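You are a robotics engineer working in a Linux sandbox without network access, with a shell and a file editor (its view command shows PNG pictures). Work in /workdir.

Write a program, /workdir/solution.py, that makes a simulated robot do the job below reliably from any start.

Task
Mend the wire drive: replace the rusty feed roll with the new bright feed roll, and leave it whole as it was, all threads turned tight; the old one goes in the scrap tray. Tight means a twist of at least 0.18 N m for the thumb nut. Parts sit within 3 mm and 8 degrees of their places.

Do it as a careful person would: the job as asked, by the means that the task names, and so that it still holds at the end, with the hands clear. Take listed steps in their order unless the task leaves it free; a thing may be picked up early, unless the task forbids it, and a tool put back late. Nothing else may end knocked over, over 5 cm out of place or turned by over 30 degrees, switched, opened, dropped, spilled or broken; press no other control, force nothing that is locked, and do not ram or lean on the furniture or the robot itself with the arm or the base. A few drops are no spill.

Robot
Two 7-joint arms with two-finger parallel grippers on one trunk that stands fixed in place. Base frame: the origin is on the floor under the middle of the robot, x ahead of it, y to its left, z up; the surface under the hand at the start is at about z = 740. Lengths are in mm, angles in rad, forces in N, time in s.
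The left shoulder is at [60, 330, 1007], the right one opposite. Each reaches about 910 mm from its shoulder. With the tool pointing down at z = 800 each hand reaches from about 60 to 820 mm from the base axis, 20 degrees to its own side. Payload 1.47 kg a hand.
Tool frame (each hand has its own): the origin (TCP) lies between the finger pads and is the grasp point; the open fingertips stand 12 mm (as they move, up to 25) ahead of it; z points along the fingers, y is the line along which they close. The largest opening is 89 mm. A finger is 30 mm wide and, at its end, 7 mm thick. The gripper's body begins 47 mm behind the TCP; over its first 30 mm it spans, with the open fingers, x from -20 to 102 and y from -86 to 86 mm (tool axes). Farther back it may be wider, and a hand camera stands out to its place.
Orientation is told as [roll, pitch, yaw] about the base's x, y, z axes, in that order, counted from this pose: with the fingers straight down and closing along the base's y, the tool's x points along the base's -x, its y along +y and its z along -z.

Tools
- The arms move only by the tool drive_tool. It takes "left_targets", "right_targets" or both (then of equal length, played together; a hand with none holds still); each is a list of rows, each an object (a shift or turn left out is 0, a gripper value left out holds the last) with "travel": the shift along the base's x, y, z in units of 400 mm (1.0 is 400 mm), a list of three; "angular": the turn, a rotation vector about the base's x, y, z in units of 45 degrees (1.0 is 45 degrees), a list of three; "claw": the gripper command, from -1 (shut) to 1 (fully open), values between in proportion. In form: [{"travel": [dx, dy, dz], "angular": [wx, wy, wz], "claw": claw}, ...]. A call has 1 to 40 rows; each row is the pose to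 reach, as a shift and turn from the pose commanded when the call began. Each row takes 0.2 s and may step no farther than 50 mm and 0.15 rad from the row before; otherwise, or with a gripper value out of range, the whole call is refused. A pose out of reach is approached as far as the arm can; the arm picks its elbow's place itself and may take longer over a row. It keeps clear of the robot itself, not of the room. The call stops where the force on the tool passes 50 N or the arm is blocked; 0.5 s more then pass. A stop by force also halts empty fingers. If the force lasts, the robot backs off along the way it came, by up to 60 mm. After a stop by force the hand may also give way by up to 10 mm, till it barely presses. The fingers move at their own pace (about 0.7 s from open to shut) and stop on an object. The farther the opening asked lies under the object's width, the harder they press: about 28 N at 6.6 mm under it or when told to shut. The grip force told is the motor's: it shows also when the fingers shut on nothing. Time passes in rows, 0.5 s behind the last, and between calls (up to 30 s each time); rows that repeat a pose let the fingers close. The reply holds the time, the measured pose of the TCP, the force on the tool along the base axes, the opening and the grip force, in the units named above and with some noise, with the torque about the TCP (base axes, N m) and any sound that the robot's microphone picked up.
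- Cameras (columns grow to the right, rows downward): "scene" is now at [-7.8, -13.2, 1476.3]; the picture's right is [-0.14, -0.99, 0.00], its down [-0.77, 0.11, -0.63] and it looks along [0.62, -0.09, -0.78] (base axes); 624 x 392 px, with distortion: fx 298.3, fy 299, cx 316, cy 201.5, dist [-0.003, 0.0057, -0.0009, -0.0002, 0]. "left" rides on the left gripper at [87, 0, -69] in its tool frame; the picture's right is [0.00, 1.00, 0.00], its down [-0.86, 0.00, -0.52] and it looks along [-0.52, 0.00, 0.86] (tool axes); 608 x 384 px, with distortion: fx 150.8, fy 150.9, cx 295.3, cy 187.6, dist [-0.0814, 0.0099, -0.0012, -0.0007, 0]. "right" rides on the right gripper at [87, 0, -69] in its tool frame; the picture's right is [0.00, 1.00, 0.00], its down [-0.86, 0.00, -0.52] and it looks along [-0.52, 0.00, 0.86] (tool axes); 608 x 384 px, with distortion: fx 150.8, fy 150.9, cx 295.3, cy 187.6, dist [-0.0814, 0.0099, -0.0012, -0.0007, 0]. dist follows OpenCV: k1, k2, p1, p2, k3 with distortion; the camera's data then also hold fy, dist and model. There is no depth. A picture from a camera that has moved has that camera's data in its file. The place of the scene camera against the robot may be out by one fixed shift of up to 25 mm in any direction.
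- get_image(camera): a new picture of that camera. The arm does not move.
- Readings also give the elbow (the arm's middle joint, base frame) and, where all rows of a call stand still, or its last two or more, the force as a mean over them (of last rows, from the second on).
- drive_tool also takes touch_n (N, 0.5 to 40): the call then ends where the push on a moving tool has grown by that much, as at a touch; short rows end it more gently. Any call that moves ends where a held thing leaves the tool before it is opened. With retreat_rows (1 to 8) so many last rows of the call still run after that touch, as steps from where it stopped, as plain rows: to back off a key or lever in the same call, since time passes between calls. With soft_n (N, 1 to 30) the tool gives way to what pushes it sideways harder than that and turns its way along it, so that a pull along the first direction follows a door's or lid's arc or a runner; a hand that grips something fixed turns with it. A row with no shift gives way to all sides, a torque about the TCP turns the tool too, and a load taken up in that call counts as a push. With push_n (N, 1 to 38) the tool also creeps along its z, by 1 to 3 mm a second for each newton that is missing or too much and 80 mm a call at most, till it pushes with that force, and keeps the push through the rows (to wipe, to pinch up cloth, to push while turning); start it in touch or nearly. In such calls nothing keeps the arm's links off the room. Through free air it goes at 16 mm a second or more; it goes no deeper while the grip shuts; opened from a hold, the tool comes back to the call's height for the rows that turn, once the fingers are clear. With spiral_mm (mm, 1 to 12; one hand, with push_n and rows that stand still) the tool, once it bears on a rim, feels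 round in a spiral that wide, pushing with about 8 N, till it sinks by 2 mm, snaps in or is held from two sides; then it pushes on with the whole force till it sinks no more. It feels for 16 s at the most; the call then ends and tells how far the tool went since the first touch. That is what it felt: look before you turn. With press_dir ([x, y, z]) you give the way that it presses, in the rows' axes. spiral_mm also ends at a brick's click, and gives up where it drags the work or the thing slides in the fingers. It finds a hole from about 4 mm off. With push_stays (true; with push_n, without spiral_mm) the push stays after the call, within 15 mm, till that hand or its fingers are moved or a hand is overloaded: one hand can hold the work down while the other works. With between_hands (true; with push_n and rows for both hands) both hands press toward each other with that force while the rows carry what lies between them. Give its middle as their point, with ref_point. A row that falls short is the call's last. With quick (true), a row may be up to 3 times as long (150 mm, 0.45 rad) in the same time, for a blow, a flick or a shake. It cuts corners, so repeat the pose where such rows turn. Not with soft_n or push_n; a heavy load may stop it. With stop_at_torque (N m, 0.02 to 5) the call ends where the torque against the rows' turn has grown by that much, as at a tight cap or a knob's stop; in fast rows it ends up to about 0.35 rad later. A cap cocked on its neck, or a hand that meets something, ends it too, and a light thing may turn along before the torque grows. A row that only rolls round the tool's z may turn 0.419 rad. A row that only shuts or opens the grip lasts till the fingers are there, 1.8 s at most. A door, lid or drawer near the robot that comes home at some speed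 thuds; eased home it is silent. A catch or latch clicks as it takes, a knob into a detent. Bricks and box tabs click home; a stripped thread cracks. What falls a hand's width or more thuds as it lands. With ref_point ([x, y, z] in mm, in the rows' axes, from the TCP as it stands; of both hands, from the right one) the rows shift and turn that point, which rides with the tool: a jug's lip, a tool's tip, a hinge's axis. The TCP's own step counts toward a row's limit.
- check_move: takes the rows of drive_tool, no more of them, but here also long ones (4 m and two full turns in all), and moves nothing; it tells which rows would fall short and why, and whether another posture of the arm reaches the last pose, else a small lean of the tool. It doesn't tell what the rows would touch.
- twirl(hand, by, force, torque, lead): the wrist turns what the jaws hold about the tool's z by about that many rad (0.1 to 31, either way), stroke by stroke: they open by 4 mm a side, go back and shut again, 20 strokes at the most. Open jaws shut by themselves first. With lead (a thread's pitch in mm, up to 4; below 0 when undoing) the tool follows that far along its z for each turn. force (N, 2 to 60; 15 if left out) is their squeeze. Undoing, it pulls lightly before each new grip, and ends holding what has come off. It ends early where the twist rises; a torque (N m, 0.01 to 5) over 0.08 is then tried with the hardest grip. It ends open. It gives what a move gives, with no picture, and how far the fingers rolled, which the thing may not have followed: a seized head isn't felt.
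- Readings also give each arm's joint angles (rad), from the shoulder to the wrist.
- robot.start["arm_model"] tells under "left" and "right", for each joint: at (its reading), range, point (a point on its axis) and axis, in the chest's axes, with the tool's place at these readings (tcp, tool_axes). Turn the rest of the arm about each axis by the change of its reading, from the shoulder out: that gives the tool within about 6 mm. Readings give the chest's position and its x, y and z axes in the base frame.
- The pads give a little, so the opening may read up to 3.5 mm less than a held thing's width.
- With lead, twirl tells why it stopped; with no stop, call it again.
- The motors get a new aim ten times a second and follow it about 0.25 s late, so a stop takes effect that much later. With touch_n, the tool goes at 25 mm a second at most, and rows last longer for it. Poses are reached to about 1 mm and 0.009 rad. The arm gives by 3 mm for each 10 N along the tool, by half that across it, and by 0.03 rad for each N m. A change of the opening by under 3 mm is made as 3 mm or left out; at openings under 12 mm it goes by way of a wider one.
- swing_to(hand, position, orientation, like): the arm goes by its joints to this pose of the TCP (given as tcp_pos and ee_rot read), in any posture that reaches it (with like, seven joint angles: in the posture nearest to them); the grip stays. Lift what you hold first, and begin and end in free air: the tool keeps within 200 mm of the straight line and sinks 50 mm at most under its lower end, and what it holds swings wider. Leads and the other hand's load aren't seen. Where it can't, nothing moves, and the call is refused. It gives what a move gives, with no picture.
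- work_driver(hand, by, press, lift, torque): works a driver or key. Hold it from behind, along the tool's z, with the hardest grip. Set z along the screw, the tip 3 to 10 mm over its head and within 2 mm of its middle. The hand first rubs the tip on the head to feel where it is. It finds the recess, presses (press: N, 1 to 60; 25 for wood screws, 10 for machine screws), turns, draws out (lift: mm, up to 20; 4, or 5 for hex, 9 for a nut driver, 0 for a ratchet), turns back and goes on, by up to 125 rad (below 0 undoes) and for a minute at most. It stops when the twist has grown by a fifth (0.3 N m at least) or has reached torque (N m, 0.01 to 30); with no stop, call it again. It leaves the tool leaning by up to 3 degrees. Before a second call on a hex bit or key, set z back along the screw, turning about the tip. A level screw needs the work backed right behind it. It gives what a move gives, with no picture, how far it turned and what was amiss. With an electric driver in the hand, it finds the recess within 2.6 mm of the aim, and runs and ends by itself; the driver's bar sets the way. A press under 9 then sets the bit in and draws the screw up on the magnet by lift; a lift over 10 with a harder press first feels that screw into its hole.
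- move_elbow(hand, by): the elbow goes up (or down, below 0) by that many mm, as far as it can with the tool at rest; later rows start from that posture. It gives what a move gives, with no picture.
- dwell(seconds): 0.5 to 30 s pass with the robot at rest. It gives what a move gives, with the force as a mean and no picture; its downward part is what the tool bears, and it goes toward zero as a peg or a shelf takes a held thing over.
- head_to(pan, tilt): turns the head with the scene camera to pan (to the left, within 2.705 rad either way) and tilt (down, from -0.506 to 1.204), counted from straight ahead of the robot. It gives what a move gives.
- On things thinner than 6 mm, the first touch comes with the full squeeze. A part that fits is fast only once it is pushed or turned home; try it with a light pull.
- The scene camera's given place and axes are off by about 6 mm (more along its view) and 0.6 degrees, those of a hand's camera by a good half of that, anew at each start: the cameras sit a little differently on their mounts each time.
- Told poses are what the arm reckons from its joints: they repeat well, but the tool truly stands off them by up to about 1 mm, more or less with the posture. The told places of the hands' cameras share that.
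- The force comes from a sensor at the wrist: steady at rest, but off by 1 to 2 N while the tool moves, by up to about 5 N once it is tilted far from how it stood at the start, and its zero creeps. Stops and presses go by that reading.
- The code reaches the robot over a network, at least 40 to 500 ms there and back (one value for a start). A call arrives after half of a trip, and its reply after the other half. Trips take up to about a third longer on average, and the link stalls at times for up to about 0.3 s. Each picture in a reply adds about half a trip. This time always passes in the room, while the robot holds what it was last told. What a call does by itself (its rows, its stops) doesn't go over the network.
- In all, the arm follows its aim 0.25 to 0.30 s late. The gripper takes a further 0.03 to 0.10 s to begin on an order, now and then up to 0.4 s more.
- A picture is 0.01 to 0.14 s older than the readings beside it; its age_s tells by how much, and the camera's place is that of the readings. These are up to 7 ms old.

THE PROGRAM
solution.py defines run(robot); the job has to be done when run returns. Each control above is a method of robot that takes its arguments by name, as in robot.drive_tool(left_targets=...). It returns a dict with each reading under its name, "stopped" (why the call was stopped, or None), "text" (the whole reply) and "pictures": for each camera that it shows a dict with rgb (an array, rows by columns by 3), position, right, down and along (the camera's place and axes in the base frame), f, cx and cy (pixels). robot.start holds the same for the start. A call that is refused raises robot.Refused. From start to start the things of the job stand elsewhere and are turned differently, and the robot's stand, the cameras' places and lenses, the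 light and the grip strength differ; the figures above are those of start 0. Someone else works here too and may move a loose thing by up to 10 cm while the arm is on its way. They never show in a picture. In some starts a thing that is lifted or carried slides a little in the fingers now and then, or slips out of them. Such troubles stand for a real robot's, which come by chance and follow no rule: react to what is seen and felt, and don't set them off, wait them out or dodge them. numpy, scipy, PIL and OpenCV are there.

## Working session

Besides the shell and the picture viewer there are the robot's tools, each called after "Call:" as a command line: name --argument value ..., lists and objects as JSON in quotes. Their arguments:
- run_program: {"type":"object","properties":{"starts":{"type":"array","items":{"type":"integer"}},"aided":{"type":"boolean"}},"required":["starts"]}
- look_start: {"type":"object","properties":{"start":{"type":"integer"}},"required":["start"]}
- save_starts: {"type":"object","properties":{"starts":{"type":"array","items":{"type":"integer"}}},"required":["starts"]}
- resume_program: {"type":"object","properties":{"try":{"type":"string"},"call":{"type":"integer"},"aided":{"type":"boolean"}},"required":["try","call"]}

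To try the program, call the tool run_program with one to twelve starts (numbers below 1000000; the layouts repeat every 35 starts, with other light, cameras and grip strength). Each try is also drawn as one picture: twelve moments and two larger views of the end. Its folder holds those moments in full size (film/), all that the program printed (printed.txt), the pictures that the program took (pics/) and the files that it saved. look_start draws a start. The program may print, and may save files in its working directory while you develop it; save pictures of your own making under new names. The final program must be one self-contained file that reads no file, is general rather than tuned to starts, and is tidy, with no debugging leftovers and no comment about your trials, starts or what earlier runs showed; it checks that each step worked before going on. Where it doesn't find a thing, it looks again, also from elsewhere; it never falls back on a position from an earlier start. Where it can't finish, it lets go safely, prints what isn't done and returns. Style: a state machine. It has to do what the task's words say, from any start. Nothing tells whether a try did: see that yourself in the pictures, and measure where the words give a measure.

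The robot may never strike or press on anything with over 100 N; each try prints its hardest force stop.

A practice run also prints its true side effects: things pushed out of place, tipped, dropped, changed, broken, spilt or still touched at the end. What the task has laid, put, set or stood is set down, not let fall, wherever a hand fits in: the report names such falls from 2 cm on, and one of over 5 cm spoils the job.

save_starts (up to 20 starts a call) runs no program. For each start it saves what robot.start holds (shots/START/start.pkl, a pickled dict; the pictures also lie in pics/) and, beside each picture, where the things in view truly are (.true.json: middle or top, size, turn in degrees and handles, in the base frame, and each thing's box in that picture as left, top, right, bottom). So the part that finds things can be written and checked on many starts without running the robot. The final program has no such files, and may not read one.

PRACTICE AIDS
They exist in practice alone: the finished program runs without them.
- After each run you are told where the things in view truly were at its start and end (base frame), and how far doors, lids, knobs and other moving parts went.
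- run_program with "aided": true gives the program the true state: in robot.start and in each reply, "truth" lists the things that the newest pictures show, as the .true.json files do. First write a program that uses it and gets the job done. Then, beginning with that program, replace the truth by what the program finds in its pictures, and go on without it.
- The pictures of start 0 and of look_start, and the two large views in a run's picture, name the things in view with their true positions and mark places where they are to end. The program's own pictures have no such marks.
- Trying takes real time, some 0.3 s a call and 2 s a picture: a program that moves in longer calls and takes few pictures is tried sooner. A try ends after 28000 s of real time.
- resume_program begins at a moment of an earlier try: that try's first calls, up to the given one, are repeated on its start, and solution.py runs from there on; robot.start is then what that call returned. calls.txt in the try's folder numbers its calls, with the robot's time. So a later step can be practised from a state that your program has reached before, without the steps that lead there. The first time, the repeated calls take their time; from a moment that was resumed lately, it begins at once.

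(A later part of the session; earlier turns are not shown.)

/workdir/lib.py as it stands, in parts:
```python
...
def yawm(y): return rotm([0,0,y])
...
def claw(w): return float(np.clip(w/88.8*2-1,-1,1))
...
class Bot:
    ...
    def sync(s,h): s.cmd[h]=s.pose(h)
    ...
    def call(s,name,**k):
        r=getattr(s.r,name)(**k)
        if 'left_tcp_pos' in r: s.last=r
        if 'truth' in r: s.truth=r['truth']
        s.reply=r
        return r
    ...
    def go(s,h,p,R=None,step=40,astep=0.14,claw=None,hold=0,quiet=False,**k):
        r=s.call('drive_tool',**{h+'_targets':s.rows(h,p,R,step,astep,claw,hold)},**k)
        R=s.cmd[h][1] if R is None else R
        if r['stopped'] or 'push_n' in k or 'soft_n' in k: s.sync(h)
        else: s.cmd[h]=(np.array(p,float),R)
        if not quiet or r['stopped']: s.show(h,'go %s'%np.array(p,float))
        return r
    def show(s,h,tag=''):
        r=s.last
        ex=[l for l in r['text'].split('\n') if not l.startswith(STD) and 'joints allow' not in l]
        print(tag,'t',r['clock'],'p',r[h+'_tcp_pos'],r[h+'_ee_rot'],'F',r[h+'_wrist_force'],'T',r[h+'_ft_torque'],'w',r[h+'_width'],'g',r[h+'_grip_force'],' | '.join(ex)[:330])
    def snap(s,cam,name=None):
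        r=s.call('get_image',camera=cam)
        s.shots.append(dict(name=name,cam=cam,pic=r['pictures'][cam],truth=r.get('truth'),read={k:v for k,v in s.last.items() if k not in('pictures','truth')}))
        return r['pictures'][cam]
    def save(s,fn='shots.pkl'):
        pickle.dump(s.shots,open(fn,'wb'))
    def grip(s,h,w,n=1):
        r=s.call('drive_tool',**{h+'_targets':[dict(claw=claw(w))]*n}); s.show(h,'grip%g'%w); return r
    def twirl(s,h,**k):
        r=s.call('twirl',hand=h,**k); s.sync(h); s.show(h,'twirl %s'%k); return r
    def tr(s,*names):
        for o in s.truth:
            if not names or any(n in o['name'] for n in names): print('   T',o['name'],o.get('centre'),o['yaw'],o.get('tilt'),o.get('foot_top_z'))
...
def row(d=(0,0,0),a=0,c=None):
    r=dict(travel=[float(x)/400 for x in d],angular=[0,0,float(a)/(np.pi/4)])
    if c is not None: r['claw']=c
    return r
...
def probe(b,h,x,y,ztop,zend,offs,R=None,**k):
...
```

```bash
cd /workdir; d=$(ls -d runs/* | tail -1); echo $d; cat $d/printed.txt | cut -c1-350 | head -24; tail -3 $d/calls.txt; ls $d/pics | grep png | tr '\n' ' '
```

```text
runs/011_start0
probe 0 0 [618.0, 83.0, 881.5] [-0.1, 0.2, 0.5] True 26.4 []
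probe 1 0 [619.4, 83.3, 885.1] [-0.8, 0.0, 0.5] True 26.4 []
probe 2 0 [620.1, 82.7, 885.0] [-0.4, -0.1, 0.5] True 26.4 []
probe 3 0 [620.8, 82.8, 885.2] [-0.6, 0.4, 0.4] True 26.4 []
probe 0 -1 [618.3, 82.3, 884.4] [-0.7, 0.9, 0.7] True 26.4 []
probe 0 -2 [618.1, 81.0, 885.1] [-0.9, 0.0, 0.8] True 26.4 []
probe 0 1 [617.8, 83.2, 881.6] [-0.6, -0.1, 0.4] True 26.4 []
probe 0 2 [618.1, 85.4, 885.2] [-0.7, 0.3, 0.2] True 26.4 []
go [621.  85. 890.] t 462.4 p [620.3, 85.2, 890.0] [-0.009, 0.004, -1.336] F [-0.5, -0.2, 0.3] T [0.0, -0.07, 0.02] w 26.4 g 28.2 
go [621.  85. 870.] t 463.8 p [620.2, 84.9, 885.4] [-0.009, 0.004, -1.336] F [-0.2, 0.0, 0.5] T [-0.04, -0.07, 0.02] w 26.4 g 27.6 stopped in row 4 (left hand): the force on the tool changed by as much as was asked; the commanded pose now lies on the row's line, as far along as the tool got
go [620.2  84.9 885.4] t 470.2 p [617.6, 83.6, 882.1] [-0.003, -0.005, -1.337] F [0.1, 0.0, 1.0] T [-0.01, -0.09, 0.01] w 26.4 g 27.8 the left tool went since the first touch: [-2.5, -1.5, -3.3] | stopped in row 4 (left hand): it sank and bears again, or is held from two sides; the commanded pose is now the measured one
   T thumb nut [618.0, 83.0, 860.0] -61.0 0 [853.0, 868.0]
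   T thumb nut [560.0, 300.0, 747.0] 39.0 0 [740.0, 755.0]
roll -5.40 j7 -2.59 t 474.4 p [617.6, 83.1, 881.0] [-0.005, -0.002, -0.456] F [-1.7, -0.4, 3.8] T [0.02, -0.09, 0.03] w 26.4 g 27.8 
go [617.6  83.1 884. ] t 475.6 p [617.6, 83.1, 881.0] [-0.005, -0.002, -0.454] F [-0.6, -1.2, -2.2] T [0.01, -0.12, -0.01] w 26.4 g 27.9 
go [617.6  83.1 881. ] t 476.5 p [617.6, 83.1, 881.0] [-0.005, -0.002, -0.454] F [-1.7, 0.4, 2.0] T [-0.01, -0.12, -0.01] w 26.4 g 27.6 
roll 5.40 j7 2.59 t 480.3 p [617.2, 83.9, 879.5] [-0.002, -0.002, -1.332] F [-0.7, 0.2, 0.0] T [-0.03, -0.09, 0.01] w 37.6 g 0.0 
roll -5.40 j7 -2.58 t 484.4 p [617.3, 83.3, 878.5] [-0.007, -0.002, -0.452] F [-1.4, -1.8, -0.3] T [0.0, -0.1, -0.01] w 27.1 g 27.9 
roll 5.40 j7 2.61 t 488.2 p [617.4, 82.9, 878.3] [-0.004, -0.004, -1.333] F [-0.6, 0.1, 0.1] T [-0.03, -0.1, 0.01] w 38.0 g 0.2 
roll -5.40 j7 -2.58 t 492.0 p [617.6, 83.3, 877.1] [-0.007, -0.002, -0.452] F [-1.0, -1.2, 0.0] T [-0.04, -0.07, 0.0] w 27.1 g 28.0 
roll 5.40 j7 2.60 t 495.9 p [617.9, 84.1, 876.9] [-0.005, 0.002, -1.334] F [-0.3, 0.2, 0.1] T [-0.04, -0.04, 0.01] w 38.0 g 0.1 
roll -5.40 j7 -2.58 t 499.7 p [617.2, 83.4, 876.0] [-0.007, -0.002, -0.452] F [-0.9, -0.4, 0.4] T [-0.11, -0.04, 0.02] w 26.4 g 28.1 
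roll 5.40 j7 2.61 t 503.7 p [617.9, 83.3, 875.8] [-0.005, -0.003, -1.337] F [-0.2, -0.1, 0.8] T [0.01, -0.03, 0.0] w 37.6 g 0.1 
roll -5.40 j7 -2.58 t 508.2 p [617.3, 83.3, 874.9] [-0.005, -0.005, -0.45] F [-0.9, -1.2, 0.5] T [-0.06, -0.1, 0.05] w 27.1 g 27.6 
306 545.6 s drive_tool
307 546.6 s drive_tool
308 546.7 s get_image
324_left.png 345_left.png 355_left.png 
```

```bash
cd /workdir; cat > solution.py <<'EOF'
import sys; sys.path.insert(0,'/workdir')
from lib import *
def run(robot):
    b=Bot(robot)
    h='left'
    def tq(tag):
        T=[b.call('dwell',seconds=0.5)['left_ft_torque'][2] for i in range(4)]
        print(tag,b.last['left_ee_rot'][2],T,round(np.mean(T),3),b.last['left_width'],[l for l in b.last['text'].split('\n') if 'heard' in l])
    tq('start')
    for k in range(14):
        r=b.call('drive_tool',left_targets=[row(a=-0.08)]*2)
        print(r['left_ft_torque'],[l for l in r['text'].split('\n') if 'heard' in l])
        tq(k)
        if k%3==2: b.snap(h); b.tr('nut')
    b.sync(h)
    b.grip(h,40)
    for t in (0.3,0.6,1.2):
        b.twirl(h,by=2,lead=1.25,torque=t); b.snap(h); b.tr('nut')
    b.save()
EOF
```

```text
(no output)
```

Call:
resume_program --try "runs/011_start0" --call 306 --aided true

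```text
start 0: the program ran to its end; ended at 666 s after 85 calls; force stops 0; side effects: none; picture: runs/012_start0/film.png
truly, at the start (base frame, mm): bright feed roll middle [618.0, 83.0, 817.0], turned -90.0 degrees; bright feed roll middle [487.0, 140.0, 747.0], turned -28.0 degrees; axle bridge middle [618.0, 50.0, 841.0], turned -90.0 degrees; thumb nut middle [618.0, 83.0, 853.0], turned -90.0 degrees; thumb nut middle [618.0, 17.0, 853.0], turned -90.0 degrees; finger guard middle [610.0, 50.0, 865.0], turned -90.0 degrees; rusty feed roll middle [618.0, 17.0, 817.0], turned -90.0 degrees; scrap top [588.0, -210.0, 744.0], turned -90.0 degrees; scrap tray middle [588.0, -210.0, 755.0], turned -90.0 degrees
truly, at the end (base frame, mm): bright feed roll middle [618.0, 83.0, 817.0], turned -90.0 degrees; brass spacer middle [618.0, 83.0, 830.0], turned -90.0 degrees; bright feed roll middle [618.0, 17.0, 817.0], turned -29.0 degrees; brass spacer middle [618.0, 17.0, 830.0], turned -90.0 degrees; axle bridge middle [618.0, 51.0, 841.0], turned -91.0 degrees; thumb nut middle [618.0, 83.0, 853.0], turned -105.0 degrees; thumb nut middle [560.0, 300.0, 747.0], turned 39.0 degrees; finger guard middle [400.0, 300.0, 765.0], turned -90.0 degrees; rusty feed roll middle [450.0, 0.0, 747.0], turned -90.0 degrees; scrap top [588.0, -210.0, 744.0], turned -90.0 degrees; leaflet middle [853.0, -32.0, 873.0], turned -94.0 degrees; scrap tray middle [588.0, -210.0, 755.0], turned -90.0 degrees
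.06, -0.04, 0.4] []
1 -2.01 [0.23, 0.19, 0.17, 0.16] 0.188 26.7 []
[0.06, -0.04, 0.43] []
2 -2.086 [0.27, 0.22, 0.14, 0.14] 0.192 26.7 []
   T thumb nut [618.0, 83.0, 853.0] -100.0 0 [845.0, 860.0]
   T thumb nut [560.0, 300.0, 747.0] 39.0 0 [740.0, 755.0]
[-0.13, -0.14, 0.35] []
3 -2.168 [0.25, 0.17, 0.09, 0.15] 0.165 27.1 []
[-0.13, -0.22, 0.33] []
4 -2.25 [0.21, 0.17, 0.15, 0.1] 0.158 27.1 []
[-0.02, -0.08, 0.28] []
5 -2.334 [0.17, 0.08, 0.09, 0.05] 0.097 27.1 []
   T thumb nut [618.0, 83.0, 853.0] -101.0 0 [845.0, 860.0]
   T thumb nut [560.0, 300.0, 747.0] 39.0 0 [740.0, 755.0]
[-0.13, -0.18, 0.21] []
6 -2.412 [0.14, 0.01, -0.06, -0.01] 0.02 27.1 []
[-0.09, -0.09, 0.1] []
7 -2.494 [0.05, -0.03, -0.08, -0.02] -0.02 26.7 []
[-0.29, -0.02, 0.2] []
8 -2.567 [0.22, 0.2, 0.06, 0.04] 0.13 26.4 []
   T thumb nut [618.0, 83.0, 853.0] -101.0 0 [845.0, 860.0]
   T thumb nut [560.0, 300.0, 747.0] 39.0 0 [740.0, 755.0]
[-0.06, -0.31, 0.39] []
9 -2.643 [0.27, 0.2, 0.22, 0.17] 0.215 26.7 []
[-0.17, -0.17, 0.32] []
10 -2.73 [0.18, 0.16, 0.17, 0.15] 0.165 27.1 []
[-0.01, -0.17, 0.2] []
11 -2.81 [0.16, 0.12, 0.06, 0.05] 0.098 27.1 []
   T thumb nut [618.0, 83.0, 853.0] -102.0 0 [845.0, 860.0]
   T thumb nut [560.0, 300.0, 747.0] 39.0 0 [740.0, 755.0]
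[-0.23, -0.21, 0.15] []
12 -2.892 [0.12, 0.1, 0.01, -0.02] 0.053 27.1 []
[-0.04, -0.07, 0.19] []
13 -2.972 [0.02, -0.04, -0.05, -0.05] -0.03 27.1 []
grip40 t 628.7 p [619.1, 83.5, 872.3] [0.005, 0.0, -2.974] F [-0.9, 0.3, 0.2] T [-0.07, -0.13, 0.0] w 39.9 g 0.1 
twirl {'by': 2, 'lead': 1.25, 'torque': 0.3} t 640.6 p [619.4, 82.9, 871.9] [-0.002, -0.003, -3.106] F [-0.7, 0.1, 0.5] T [-0.04, -0.1, 0.01] w 40.9 g 0.1 fingers rolled: 0.017 | strokes: 2 | stopped: the twist at the wrist rose to the torque asked for
   T thumb nut [618.0, 83.0, 853.0] -103.0 0 [845.0, 860.0]
   T thumb nut [560.0, 300.0, 747.0] 39.0 0 [740.0, 755.0]
twirl {'by': 2, 'lead': 1.25, 'torque': 0.6} t 649.6 p [616.7, 81.7, 872.1] [0.004, 0.0, 1.171] F [-0.2, 0.2, 0.3] T [-0.06, -0.02, 0.01] w 39.9 g 0.0 fingers rolled: 2.007 | strokes: 2
   T thumb nut [618.0, 83.0, 853.0] -104.0 0 [845.0, 860.0]
   T thumb nut [560.0, 300.0, 747.0] 39.0 0 [740.0, 755.0]
twirl {'by': 2, 'lead': 1.25, 'torque': 1.2} t 666.3 p [618.0, 83.1, 873.0] [0.0, 0.0, 0.241] F [-0.4, 0.4, 0.5] T [-0.09, -0.06, 0.0] w 40.3 g 0.1 fingers rolled: 2.007 | strokes: 3
   T thumb nut [618.0, 83.0, 853.0] -105.0 0 [845.0, 860.0]
   T thumb nut [560.0, 300.0, 747.0] 39.0 0 [740.0, 755.0]
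```

```bash
cd /workdir; d=$(ls -d runs/* | tail -1); echo $d; cat $d/printed.txt | cut -c1-350 | head -8
```

```text
runs/012_start0
start -1.852 [0.11, 0.08, 0.13, 0.17] 0.122 26.4 []
[-0.15, -0.13, 0.36] []
0 -1.927 [0.14, 0.2, 0.02, 0.16] 0.13 26.4 []
[0.06, -0.04, 0.4] []
1 -2.01 [0.23, 0.19, 0.17, 0.16] 0.188 26.7 []
[0.06, -0.04, 0.43] []
2 -2.086 [0.27, 0.22, 0.14, 0.14] 0.192 26.7 []
   T thumb nut [618.0, 83.0, 853.0] -100.0 0 [845.0, 860.0]
```

```bash
cd /workdir; cat > vis0.py <<'EOF'
import numpy as np, cv2, pickle
from scipy.spatial.transform import Rotation as Rot
from scipy.optimize import least_squares
np.set_printoptions(precision=3,suppress=True,linewidth=200)
class View:
    def __init__(s,pic):
        s.rgb=pic['rgb'].astype(np.float32); s.pos=np.array(pic['position'],float)
        s.axes=np.array([pic['right'],pic['down'],pic['along']],float)
        s.f=np.array([pic['f'],pic['fy']]); s.c=np.array([pic['cx'],pic['cy']]); s.dist=np.array(pic['dist'])
    def project(s,P,fix=np.zeros(6)):
        q=((P-s.pos)@s.axes.T-fix[:3])@Rot.from_rotvec(fix[3:]).as_matrix()
        x,y=q[...,0]/q[...,2],q[...,1]/q[...,2]; r=x*x+y*y; k1,k2,p1,p2,k3=s.dist
        g=1+r*(k1+r*(k2+r*k3))
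        return np.stack([x*g+2*p1*x*y+p2*(r+2*x*x),y*g+p1*(r+2*y*y)+2*p2*x*y],-1)*s.f+s.c
    def top(s,c,half,z,fix=np.zeros(6),res=0.25):
        a=np.arange(-half[0],half[0]+1e-6,res); b=np.arange(-half[1],half[1]+1e-6,res)
        X,Y=np.meshgrid(c[0]-a,c[1]-b,indexing='ij')
        uv=s.project(np.stack([X,Y,np.full_like(X,z)],-1),fix).astype(np.float32)
        return cv2.remap(s.rgb,uv[...,0],uv[...,1],cv2.INTER_CUBIC)
def load(run):
    import glob
    return pickle.load(open(glob.glob(f'runs/{run}*')[0]+'/shots.pkl','rb'))
def rrect(a,b,r,n=2.0):
    """outline points and normals of a rounded rectangle"""
    P=[];N=[]
    for k,(sx,sy) in enumerate(((1,1),(-1,1),(-1,-1),(1,-1))):
        t=(np.arange(m:=max(1,int(r*1.57/n)))+.5)/m*np.pi/2+k*np.pi/2
        u=np.c_[np.cos(t),np.sin(t)]; P.append([sx*(a/2-r),sy*(b/2-r)]+r*u); N.append(u)
    for ax,(l,w) in enumerate(((b,a),(a,b))):
        m=int((l-2*r)/n)
        for sg in (1,-1):
            p=np.zeros((m,2)); p[:,ax]=sg*w/2; p[:,1-ax]=((np.arange(m)+.5)/max(m,1)-.5)*(l-2*r)
            u=np.zeros((m,2)); u[:,ax]=sg; P.append(p); N.append(u)
    return np.vstack(P),np.vstack(N)
EOF
cat > t1.py <<'EOF'
from vis0 import *
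S=load('009'); S5=load('005'); S4=load('004')
for n,SS in (('009',S),('005',S5)):
  for i,s in enumerate(SS): print(n,i,s['read']['left_tcp_pos'],s['read']['left_ee_rot'][1:],s['read']['left_width'])
# hand-free calibration from blue / hole centroids: bridge holes, roll hole
def blob(v,guess,rad,dark=True):
    uv=v.project(np.array([guess],float))[0]
    g=v.rgb.mean(2); x0,y0=int(uv[0])-rad,int(uv[1])-rad
    c=g[y0:y0+2*rad+1,x0:x0+2*rad+1]
    return uv,c
EOF
python3 t1.py | awk 'NR<=24 || NR>33'
```

```text
009 0 [400.1, 299.3, 848.8] [-0.004, 0.0] 50.2
009 1 [618.2, 82.3, 920.0] [0.003, -1.243] 27.1
009 2 [499.5, 299.6, 819.0] [-0.003, -0.002] 44.9
009 3 [617.5, 17.0, 919.9] [-0.002, -1.452] 26.7
009 4 [559.2, 300.2, 818.9] [0.0, -0.003] 44.9
009 5 [618.1, 50.6, 919.1] [0.002, 0.009] 88.8
009 6 [618.0, 50.3, 900.1] [-0.004, 1.572] 40.3
009 7 [617.6, 50.2, 859.8] [-0.004, 1.571] 24.1
009 8 [617.2, 49.4, 899.9] [-0.004, 1.571] 24.1
009 9 [640.0, 300.7, 815.2] [0.0, 1.572] 41.6
009 10 [617.4, 16.7, 899.2] [0.0, 1.572] 35.6
009 11 [617.7, 16.8, 850.7] [0.002, 1.572] 20.1
009 12 [618.1, 17.3, 900.4] [0.002, 1.572] 20.1
009 13 [499.7, 230.9, 817.3] [0.002, 1.572] 39.9
009 14 [618.5, 18.0, 899.7] [0.002, 1.573] 52.1
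009 15 [617.9, 16.9, 836.6] [0.002, 1.573] 37.0
009 16 [617.9, 17.5, 900.1] [0.002, 1.573] 37.0
009 17 [449.8, 0.4, 816.8] [-0.002, 1.572] 55.1
009 18 [617.5, 16.7, 899.9] [0.0, 1.571] 88.8
009 19 [617.6, 17.1, 899.9] [0.002, 0.0] 88.8
009 20 [580.2, 17.0, 849.8] [-0.602, 0.0] 88.8
009 21 [487.0, 140.5, 799.7] [-0.005, 1.571] 54.8
009 22 [486.7, 139.7, 766.7] [-0.003, 1.567] 37.0
009 23 [617.8, 17.6, 899.8] [-0.002, 1.569] 37.0
005 9 [609.8, 49.7, 929.2] [0.002, 0.002] 60.4
005 10 [610.9, 50.7, 896.8] [0.0, 0.002] 60.4
005 11 [610.6, 50.1, 896.7] [0.0, 0.002] 32.0
005 12 [610.3, 50.3, 905.0] [-0.002, 0.002] 32.0
005 13 [609.4, 49.9, 940.6] [0.0, -0.007] 32.0
005 14 [420.2, 260.1, 939.5] [0.002, 0.0] 32.0
005 15 [420.1, 260.6, 810.1] [0.0, 0.002] 32.0
005 16 [419.5, 259.2, 796.6] [0.002, 0.0] 32.0
005 17 [419.5, 259.2, 796.6] [0.0, 0.0] 50.2
005 18 [420.2, 260.3, 900.6] [-0.002, -0.002] 50.2
005 19 [618.6, 50.1, 929.3] [0.002, 0.002] 88.8
005 20 [659.4, 50.3, 921.1] [0.002, 0.002] 88.8
005 21 [618.1, 50.2, 898.6] [-0.007, 1.574] 88.8
```

```bash
cd /workdir; cat >> vis0.py <<'EOF'
TINT=dict(green=(-1,1,0),orange=(1,-1,0),blue=(-1,0,1),brass=(.5,.5,-1),dark=(-1/3,-1/3,-1/3),light=(1/3,1/3,1/3),steel=(-.5,-.5,1))
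def prep(s):
    v=View(s['pic']); h=s['cam']
    v.tcp=np.array(s['read'][h+'_tcp_pos']); v.R=Rot.from_euler('xyz',s['read'][h+'_ee_rot']).as_matrix()@np.diag([-1.,1,-1]); v.w=s['read'][h+'_width']
    px=v.rgb[:280:4,::4].reshape(-1,3); px=px[px.sum(1)>np.percentile(px.sum(1),50)]
    v.white=np.median(px,0); v.n=v.rgb/v.white
    return v
def hits(o,P,lo,hi):
    d=P-o; d=np.where(abs(d)<1e-9,1e-9,d)
    a,b=(np.array(lo)-o)/d,(np.array(hi)-o)/d
    t0=np.minimum(a,b).max(-1); t1=np.maximum(a,b).min(-1)
    return (t0<t1)&(t0<1)&(t1>0)
def seen(v,P):
    uv=v.project(P); q=(P-v.pos)@v.axes.T
    ok=(q[:,2]>20)&(np.hypot(q[:,0],q[:,1])<2.0*q[:,2])&(uv[:,0]>10)&(uv[:,0]<597)&(uv[:,1]>10)&(uv[:,1]<298)
    o=(v.pos-v.tcp)@v.R; T=(P-v.tcp)@v.R; T[:,1]=abs(T[:,1]); o[1]=0
    tip=np.interp(v.w,[20,37,55,70,89],[25.2,24.5,22.2,18.8,12.1])
    ok&=~hits(o,T,(-18,v.w/2-3,-60),(18,v.w/2+16,tip+4))
    ok&=~hits(o,T,(-18,v.w/2,-60),(18,95,tip-35))
    return ok
def edges(v,P,N,tint,fix,reach):
    uv=v.project(P,fix); t=v.project(P+np.c_[-N[:,1],N[:,0],0*N[:,0]],fix)-uv
    t/=np.linalg.norm(t,axis=1)[:,None]; n=np.c_[t[:,1],-t[:,0]]
    n*=np.sign(((v.project(P+np.c_[N,0*N[:,0]],fix)-uv)*n).sum(1))[:,None]
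    s=np.arange(-reach-1.5,reach+1.51,.25)
    g=(uv[:,None]+s[None,:,None]*n[:,None]).astype(np.float32)
    ch=cv2.GaussianBlur(v.n@np.float32(TINT[tint]),(0,0),.6)
    pr=cv2.remap(ch,g[...,0],g[...,1],cv2.INTER_CUBIC)
    d=pr[:,:-6]-pr[:,6:]; s=s[3:-3]
    k=d[:,1:-1].argmax(1)+1; i=np.arange(len(k)); a,b,c=d[i,k-1],d[i,k],d[i,k+1]
    ok=(b>=a)&(b>=c)&(b>0.04)
    off=s[k]+.25*np.clip(.5*(a-c)/np.minimum(a-2*b+c,-1e-9),-1,1)
    return uv+off[:,None]*n,n,ok
def fit(views,model,x0,prior,reaches=(7,4,2,1.5),verbose=True,blocks=lambda x:[]):
    """x[:6] camera fix; model(x,k)-> list of (centre,yaw,(a,b,r),z0,z1,tint)"""
    x=np.array(x0,float); base={}
    def pts(x,k,j,sel):
        c,yaw,sh,z0,z1,t=model(x,k)[j]
        if (k,j) not in base: base[k,j]=(rrect(*sh),sh)
        (P,N),sh0=base[k,j]
        core=np.array(sh0[:2])/2-sh0[2]; core1=np.array(sh[:2])/2-sh[2]
        P=(P-N*sh0[2])*np.where(core>0.01,core1/np.maximum(core,.01),1)+N*sh[2]
        M=np.array([[np.cos(yaw),np.sin(yaw)],[-np.sin(yaw),np.cos(yaw)]])
        P=P@M+c; N=N@M
        if sel is None: sel=((views[k].pos[:2]-P)*N).sum(1)>0
        return np.c_[P,np.where(sel,z0,z1)],N,sel
    for reach in reaches:
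        obs=[]
        for k,v in enumerate(views):
            for j,m in enumerate(model(x,k)):
                P,N,sel=pts(x,k,j,None)
                e,n,ok=edges(v,P,N,m[5],x[:6],reach); ok&=seen(v,P)
                for lo,hi in blocks(x): ok&=~(hits(v.pos,P,lo,hi)&(P[:,2]<lo[2]))
                obs.append((k,j,sel,ok,e,n))
        def parts(x): return [((views[k].project(pts(x,k,j,sel)[0],x[:6])-e)*n).sum(1)[ok] for k,j,sel,ok,e,n in obs]
        x=least_squares(lambda x:np.concatenate(parts(x)+[(x-x0)/prior]),x,loss='cauchy',f_scale=max(.3,reach/6),x_scale=np.minimum(prior,np.where(np.array(prior)<.2,.01,1))).x
    if verbose:
        for (k,j,*_),r in zip(obs,parts(x)):
            if len(r): print(f'[{k},{j}] n{len(r)} {np.median(r):.2f}/{np.median(abs(r)):.2f}',end='  ')
        print()
    return x,obs
def draw(views,obs,fn,sc=3,box=(150,60,440,300)):
    ims=[]
    for k,v in enumerate(views):
        im=cv2.resize(v.rgb[box[1]:box[3],box[0]:box[2],::-1].astype(np.uint8),None,fx=sc,fy=sc,interpolation=cv2.INTER_CUBIC)
        for kk,j,sel,ok,e,n in obs:
            if kk==k:
                for p in e[ok]: cv2.circle(im,tuple(np.round((p-box[:2]+.5)*sc-.5).astype(int)),1,(0,255,255),-1)
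        ims.append(im[::-1,::-1])
    while len(ims)%2: ims.append(ims[0]*0)
    cv2.imwrite(fn,np.vstack([np.hstack(ims[i:i+2]) for i in range(0,len(ims),2)]))
EOF
cat > t1.py <<'EOF'
from vis0 import *
S=load('009'); S5=load('005'); S4=load('004')
L=[('guard',S4[0]),('guard',S4[1]),('guard',S5[9]),('guard',S4[5]),('nuts',S5[19]),('nuts',S5[21]),('bridge',S[1]),('bridge',S[5]),('bridge',S[6]),('none',S[18]),('none',S[20]),('guard',S4[7]),('guard',S4[2])]
V=[prep(s) for _,s in L]
print(V[0].white)
c=np.array([618.,50])
def model(x,k):
    kind=L[k][0]
    m=[(c+[x[6],0],0,(x[7],x[8],2),740,x[9],'green')]
    if kind=='guard': m.append((c+[x[10],0],0,(x[11],32,2),x[12],890,'orange'))
    if kind=='bridge': m.append((c,0,(24,90,12),836,845,'blue'))
    if kind=='nuts': m+=[(c+[0,s],0,(x[13],x[13],x[13]/2),849,860,'dark') for s in(-33,33)]
    return m
x0=np.array([0,0,0,0,0,0,20,170,220,744,-8,20,872,27.])
x,obs=fit(V,model,x0,np.array([5,5,5,.01,.01,.01,30,30,30,2,3,5,5,2]),reaches=(10,10,6,3,2,1.5),blocks=lambda x:[((570,-45,788),(715,145,800))])
print(x)
draw([V[i] for i in (1,3,5,6)],[((1,3,5,6).index(o[0]),*o[1:]) for o in obs if o[0] in (1,3,5,6)],'v/a.png',2.5)
np.save('fix0.npy',x[:6])
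EOF
time python3 t1.py
```

```text
[160. 147. 125.]
[0,0] n51 -0.80/0.80  [0,1] n48 0.23/0.24  [1,0] n36 0.07/0.10  [1,1] n48 0.02/0.14  [2,0] n52 -0.92/0.92  [2,1] n48 0.10/0.25  [3,0] n112 1.04/1.05  [3,1] n48 0.07/0.27  [4,0] n35 -0.05/0.37  [4,1] n30 -0.14/0.53  [4,2] n38 0.15/0.40  [5,0] n1 0.16/0.16  [5,1] n34 -0.07/0.52  [5,2] n34 0.05/0.19  [6,0] n19 -0.73/0.73  [6,1] n43 0.11/0.48  [7,0] n91 -0.96/0.96  [7,1] n98 0.02/0.24  [8,1] n99 -0.15/0.40  [9,0] n8 0.32/0.32  [10,0] n86 0.08/0.38  [11,0] n63 1.47/1.51  [12,0] n3 -0.02/0.29  [12,1] n46 -0.07/0.33  
[ -0.605  -0.406   1.     -0.001   0.001  -0.01   21.509 150.546 217.033 744.661  -8.27   13.178 870.633  26.201]
real	0m2.794s
user	0m4.705s
sys	0m0.175s
```

View /workdir/v/a.png

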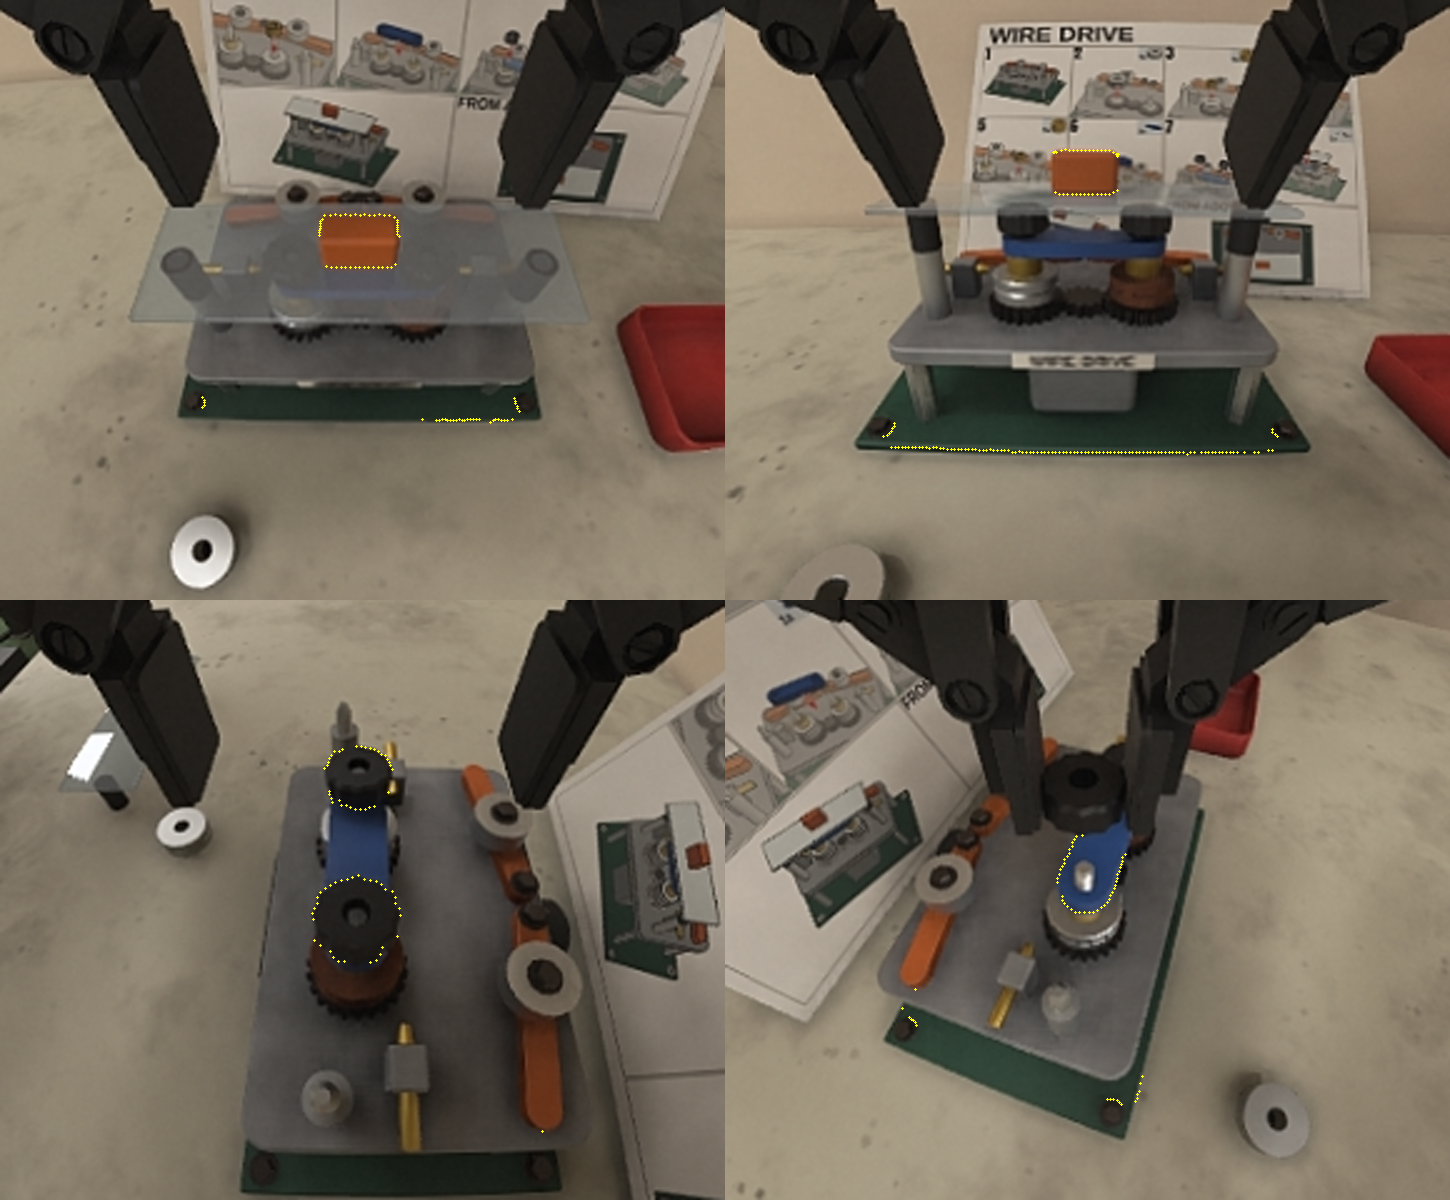

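```bash
cd /workdir; cat > t2.py <<'EOF'
from vis0 import *
S=load('009'); S5=load('005'); S4=load('004'); fix=np.load('fix0.npy')
def top(s,z,half=(140,140),c=(638,50)):
    v=prep(s); im=np.clip(v.top(c,half,z,fix,.4),0,255).astype(np.uint8)[:,:,::-1].copy()
    for a in range(-120,160,20):
        r=int(round((c[0]+half[0]-618-a)/.4)); cv2.line(im,(0,r),(12,r),(0,255,255)); cv2.putText(im,str(a),(14,r+4),0,.35,(0,255,255))
        q=int(round((half[1]-a)/.4)); cv2.line(im,(q,0),(q,12),(0,255,255)); cv2.putText(im,str(a),(q-10,24),0,.35,(0,255,255))
    return im
cv2.imwrite('v/a.png',np.vstack([np.hstack([top(S[1],744),top(S[18],800)]),np.hstack([top(S5[20],800),top(S5[9],871)])]))
EOF
python3 t2.py
```

```text
(no output)
```

View /workdir/v/a.png

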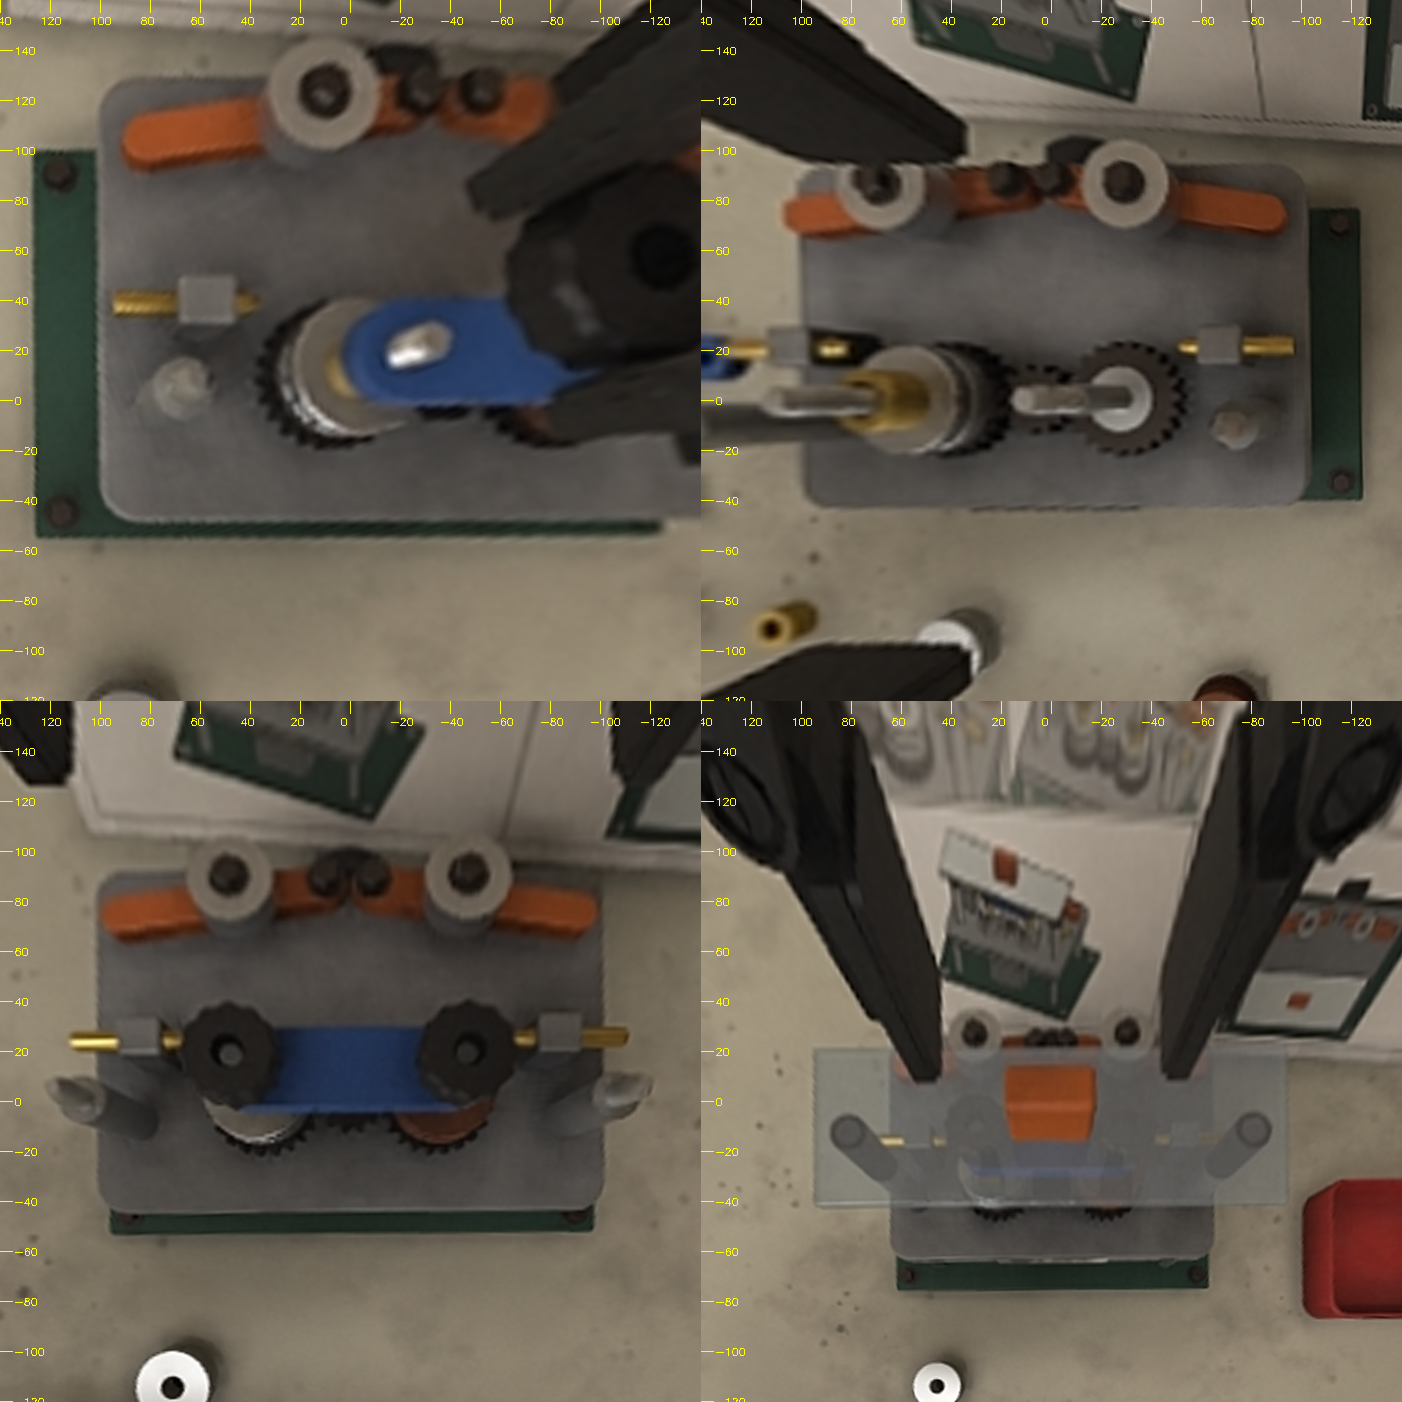

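```bash
cd /workdir; cat > t1.py <<'EOF'
from vis0 import *
import vis0
vis0.TINT['plate']=(-1,0,0)
S=load('009'); S5=load('005'); S4=load('004')
L=[('guard',S4[0]),('guard',S4[1]),('guard',S5[9]),('guard',S4[5]),('nuts',S5[19]),('nuts',S5[21]),('bridge',S[1]),('bridge',S[5]),('bridge',S[6]),('none',S[18]),('none',S[20]),('none',S4[7]),('guard',S4[2]),('none',S[3]),('none',S[21]),('guard',S5[10])]
V=[prep(s) for _,s in L]
c=np.array([618.,50])
def model(x,k):
    kind=L[k][0]
    m=[(c+[x[6],0],0,(x[7],x[8],2),740,x[9],'plate')]
    if kind=='guard': m.append((c+[x[10],0],0,(x[11],x[14],2),x[12],x[15],'orange'))
    if kind=='bridge': m.append((c,0,(24+x[16],90+x[16],12+x[16]/2),836,845,'blue'))
    if kind=='nuts': m+=[(c+[0,s],0,(x[13],x[13],x[13]/2),x[17],860,'dark') for s in(-33,33)]
    return m
x0=np.array([0,0,0,0,0,0,23,154,250,744,-8,14,871,26.5,32,889.5,0,849])
x,obs=fit(V,model,x0,np.array([5,5,5,.01,.01,.01,30,30,30,2,3,5,5,2,1,1,1,2]),reaches=(6,3,2,1.5,1.5),blocks=lambda x:[((570,-55,786),(712,155,801))])
print(x)
np.save('fix0.npy',x[:6])
EOF
time python3 t1.py
```

```text
[0,0] n147 0.35/0.35  [0,1] n42 -0.14/0.27  [1,0] n139 -0.07/0.23  [1,1] n42 0.05/0.22  [2,0] n137 -0.63/0.63  [2,1] n42 0.00/0.34  [3,0] n179 0.42/0.42  [3,1] n42 -0.02/0.06  [4,0] n137 -0.38/0.38  [4,1] n30 -0.09/0.50  [4,2] n39 0.02/0.31  [5,0] n89 -0.18/0.19  [5,1] n33 0.02/0.45  [5,2] n33 0.07/0.37  [6,0] n97 -0.34/0.36  [6,1] n43 -0.05/0.24  [7,0] n137 -0.58/0.62  [7,1] n99 -0.02/0.18  [8,0] n89 0.34/0.34  [8,1] n98 0.03/0.62  [9,0] n99 0.21/0.25  [10,0] n179 0.15/0.19  [11,0] n202 0.08/0.42  [12,0] n2 0.14/0.72  [12,1] n42 0.14/0.75  [13,0] n79 -0.03/0.13  [14,0] n109 0.12/0.21  [15,0] n139 -0.02/0.12  [15,1] n42 -0.06/0.37  
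[ -0.316  -1.314   2.383  -0.006  -0.003  -0.003  23.251 154.243 249.332 744.746  -8.135  12.583 870.357  25.697  30.566 889.916  -0.398 848.021]
real	0m3.048s
user	0m5.111s
sys	0m0.163s
```

```bash
cd /workdir; cat > solution.py <<'EOF'
import sys; sys.path.insert(0,'/workdir')
from lib import *
def run(robot):
    b=Bot(robot)
    LIKE=[1.4,-0.6,-0.8,2.1,-0.4,1.55,-1.2]
    for h,s in (('left',1),('right',-1)):
        b.call('swing_to',hand=h,position=[330,330*s,1080],orientation=[0,0,s*np.pi/2],like=LIKE); b.sync(h); b.show(h,'swing'); print(b.last[h+'_joint angles'],b.last[h+'_elbow'])
    b.snap('scene'); b.snap('right'); b.tr('leaf')
    h='left'; D=yawm(0); x,y=610,200
    b.go(h,[x,y,940],D,claw=claw(55)); print(b.last[h+'_joint angles'],b.last[h+'_elbow'])
    b.go(h,[x,y,898.5],D,touch_n=5)
    b.grip(h,0)
    for k in range(4): b.go(h,[x,y,899.5+k*1.5],hold=2)
    b.go(h,[x,y,930],D,step=5)
    probe(b,h,x,y,922,895,[(0,0),(1.5,0),(2.5,0),(4,0),(0,1.5),(0,2.5),(0,4)])
    probe(b,h,x,y,922,895,[(0,0)],yawm(.02))
    probe(b,h,x,y,922,895,[(0,0)],yawm(.04))
    b.go(h,[x+4,y+2,927],D)
    b.go(h,[x+4,y+2,895],step=3,touch_n=3)
    b.go(h,b.cmd[h][0],hold=3,push_n=6,spiral_mm=5)
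    b.snap(h); b.tr('guard')
    for n in (5,10,15,20):
        b.go(h,b.cmd[h][0]-[0,0,10],step=1.5,touch_n=n)
    b.snap(h); b.tr('guard')
    p=b.cmd[h][0]
    for k in range(4): b.go(h,p+[0,0,k],hold=2)
    b.save()
EOF
```

```text
(no output)
```

Call:
run_program --starts '[12]' --aided true

```text
start 12: the program ran to its end; ended at 88 s after 52 calls; force stops 0; side effects: wd guard is still touched; picture: runs/013_start12/film.png
truly, at the start (base frame, mm): bright feed roll middle [618.0, 233.0, 817.0], turned -90.0 degrees; bright feed roll middle [417.0, 251.0, 747.0], turned -2.0 degrees; axle bridge middle [618.0, 200.0, 841.0], turned -90.0 degrees; thumb nut middle [618.0, 233.0, 853.0], turned -90.0 degrees; thumb nut middle [618.0, 167.0, 853.0], turned -90.0 degrees; finger guard middle [610.0, 200.0, 865.0], turned -90.0 degrees; rusty feed roll middle [618.0, 167.0, 817.0], turned -90.0 degrees; scrap top [588.0, -60.0, 744.0], turned -90.0 degrees; scrap tray middle [588.0, -60.0, 755.0], turned -90.0 degrees
truly, at the end (base frame, mm): bright feed roll middle [618.0, 233.0, 817.0], turned -90.0 degrees; brass spacer middle [618.0, 233.0, 830.0], turned -90.0 degrees; bright feed roll middle [417.0, 251.0, 747.0], turned -2.0 degrees; axle bridge middle [618.0, 200.0, 841.0], turned -90.0 degrees; thumb nut middle [618.0, 233.0, 853.0], turned -90.0 degrees; thumb nut middle [618.0, 167.0, 853.0], turned -90.0 degrees; finger guard middle [610.0, 200.0, 866.0], turned -90.0 degrees; rusty feed roll middle [618.0, 167.0, 817.0], turned -90.0 degrees; scrap top [588.0, -60.0, 744.0], turned -90.0 degrees; leaflet middle [875.0, 170.0, 873.0], turned -92.0 degrees; scrap tray middle [588.0, -60.0, 755.0], turned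 -90.0 degrees
.1] [0.3, -0.2, -0.1] True 31.8 []
probe 0 0 [610.5, 200.1, 912.9] [0.9, 0.7, -1.3] True 31.8 []
go [614. 202. 927.] t 66.3 p [613.4, 202.2, 926.5] [-0.002, 0.007, 0.009] F [0.2, -0.1, -0.8] T [0.03, 0.04, 0.01] w 31.8 g 28.1 
go [614. 202. 895.] t 68.3 p [614.2, 202.4, 913.2] [0.0, 0.005, 0.009] F [0.1, -0.6, -0.2] T [0.11, 0.03, 0.01] w 31.8 g 27.9 stopped in row 7 (left hand): the force on the tool changed by as much as was asked; the commanded pose now lies on the row's line, as far along as the tool got
go [614.2 202.4 913.2] t 73.6 p [610.8, 201.4, 899.7] [-0.003, -0.002, 0.003] F [-0.6, -0.3, 0.3] T [0.02, -0.01, 0.0] w 31.8 g 28.0 the left tool went since the first touch: [-3.6, -1.1, -13.2] | stopped in row 4 (left hand): it sank and bears again, or is held from two sides; the commanded pose is now the measured one
   T finger guard [610.0, 201.0, 867.0] -90.0 0 [841.0, 892.0]
go [610.8 201.4 889.7] t 75.5 p [610.7, 201.1, 899.6] [-0.002, -0.004, 0.003] F [-0.2, 0.2, 0.7] T [0.09, -0.03, 0.01] w 31.8 g 27.7 stopped in row 4 (left hand): the force on the tool changed by as much as was asked; the commanded pose now lies on the row's line, as far along as the tool got
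go [610.7 201.1 889.6] t 77.3 p [610.5, 200.6, 899.5] [-0.002, -0.004, 0.003] F [-0.2, 0.3, 1.1] T [0.1, -0.08, 0.0] w 31.8 g 27.9 stopped in row 6 (left hand): the force on the tool changed by as much as was asked; the commanded pose now lies on the row's line, as far along as the tool got
go [610.5 200.6 889.5] t 79.6 p [610.4, 200.4, 899.3] [0.002, -0.007, 0.002] F [-0.9, 0.3, 1.0] T [0.04, -0.01, 0.01] w 31.8 g 28.1 stopped in row 7 (left hand): the force on the tool changed by as much as was asked; the commanded pose now lies on the row's line, as far along as the tool got
go [610.4 200.4 889.3] t 81.7 p [610.6, 200.3, 899.1] [0.002, -0.005, 0.002] F [-5.7, 3.1, 16.9] T [0.17, 0.08, 0.0] w 31.8 g 27.7 
   T finger guard [610.0, 200.0, 866.0] -90.0 0 [841.0, 891.0]
go [610.4 200.4 889.3] t 83.4 p [610.6, 200.3, 899.0] [0.002, -0.005, 0.002] F [-5.6, 3.0, 16.7] T [0.13, 0.1, 0.0] w 31.8 g 27.8 
go [610.4 200.4 890.3] t 84.8 p [610.6, 200.3, 899.1] [0.002, -0.005, 0.002] F [-5.2, 2.5, 15.2] T [0.18, 0.06, 0.01] w 31.8 g 27.9 
go [610.4 200.4 891.3] t 86.2 p [610.6, 200.4, 899.1] [0.0, -0.005, 0.002] F [-4.5, 2.0, 13.4] T [0.19, 0.03, 0.02] w 31.8 g 27.7 
go [610.4 200.4 892.3] t 87.5 p [610.6, 200.4, 899.1] [0.0, -0.005, 0.002] F [-3.9, 1.8, 11.8] T [0.15, -0.01, 0.01] w 31.8 g 27.7
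```

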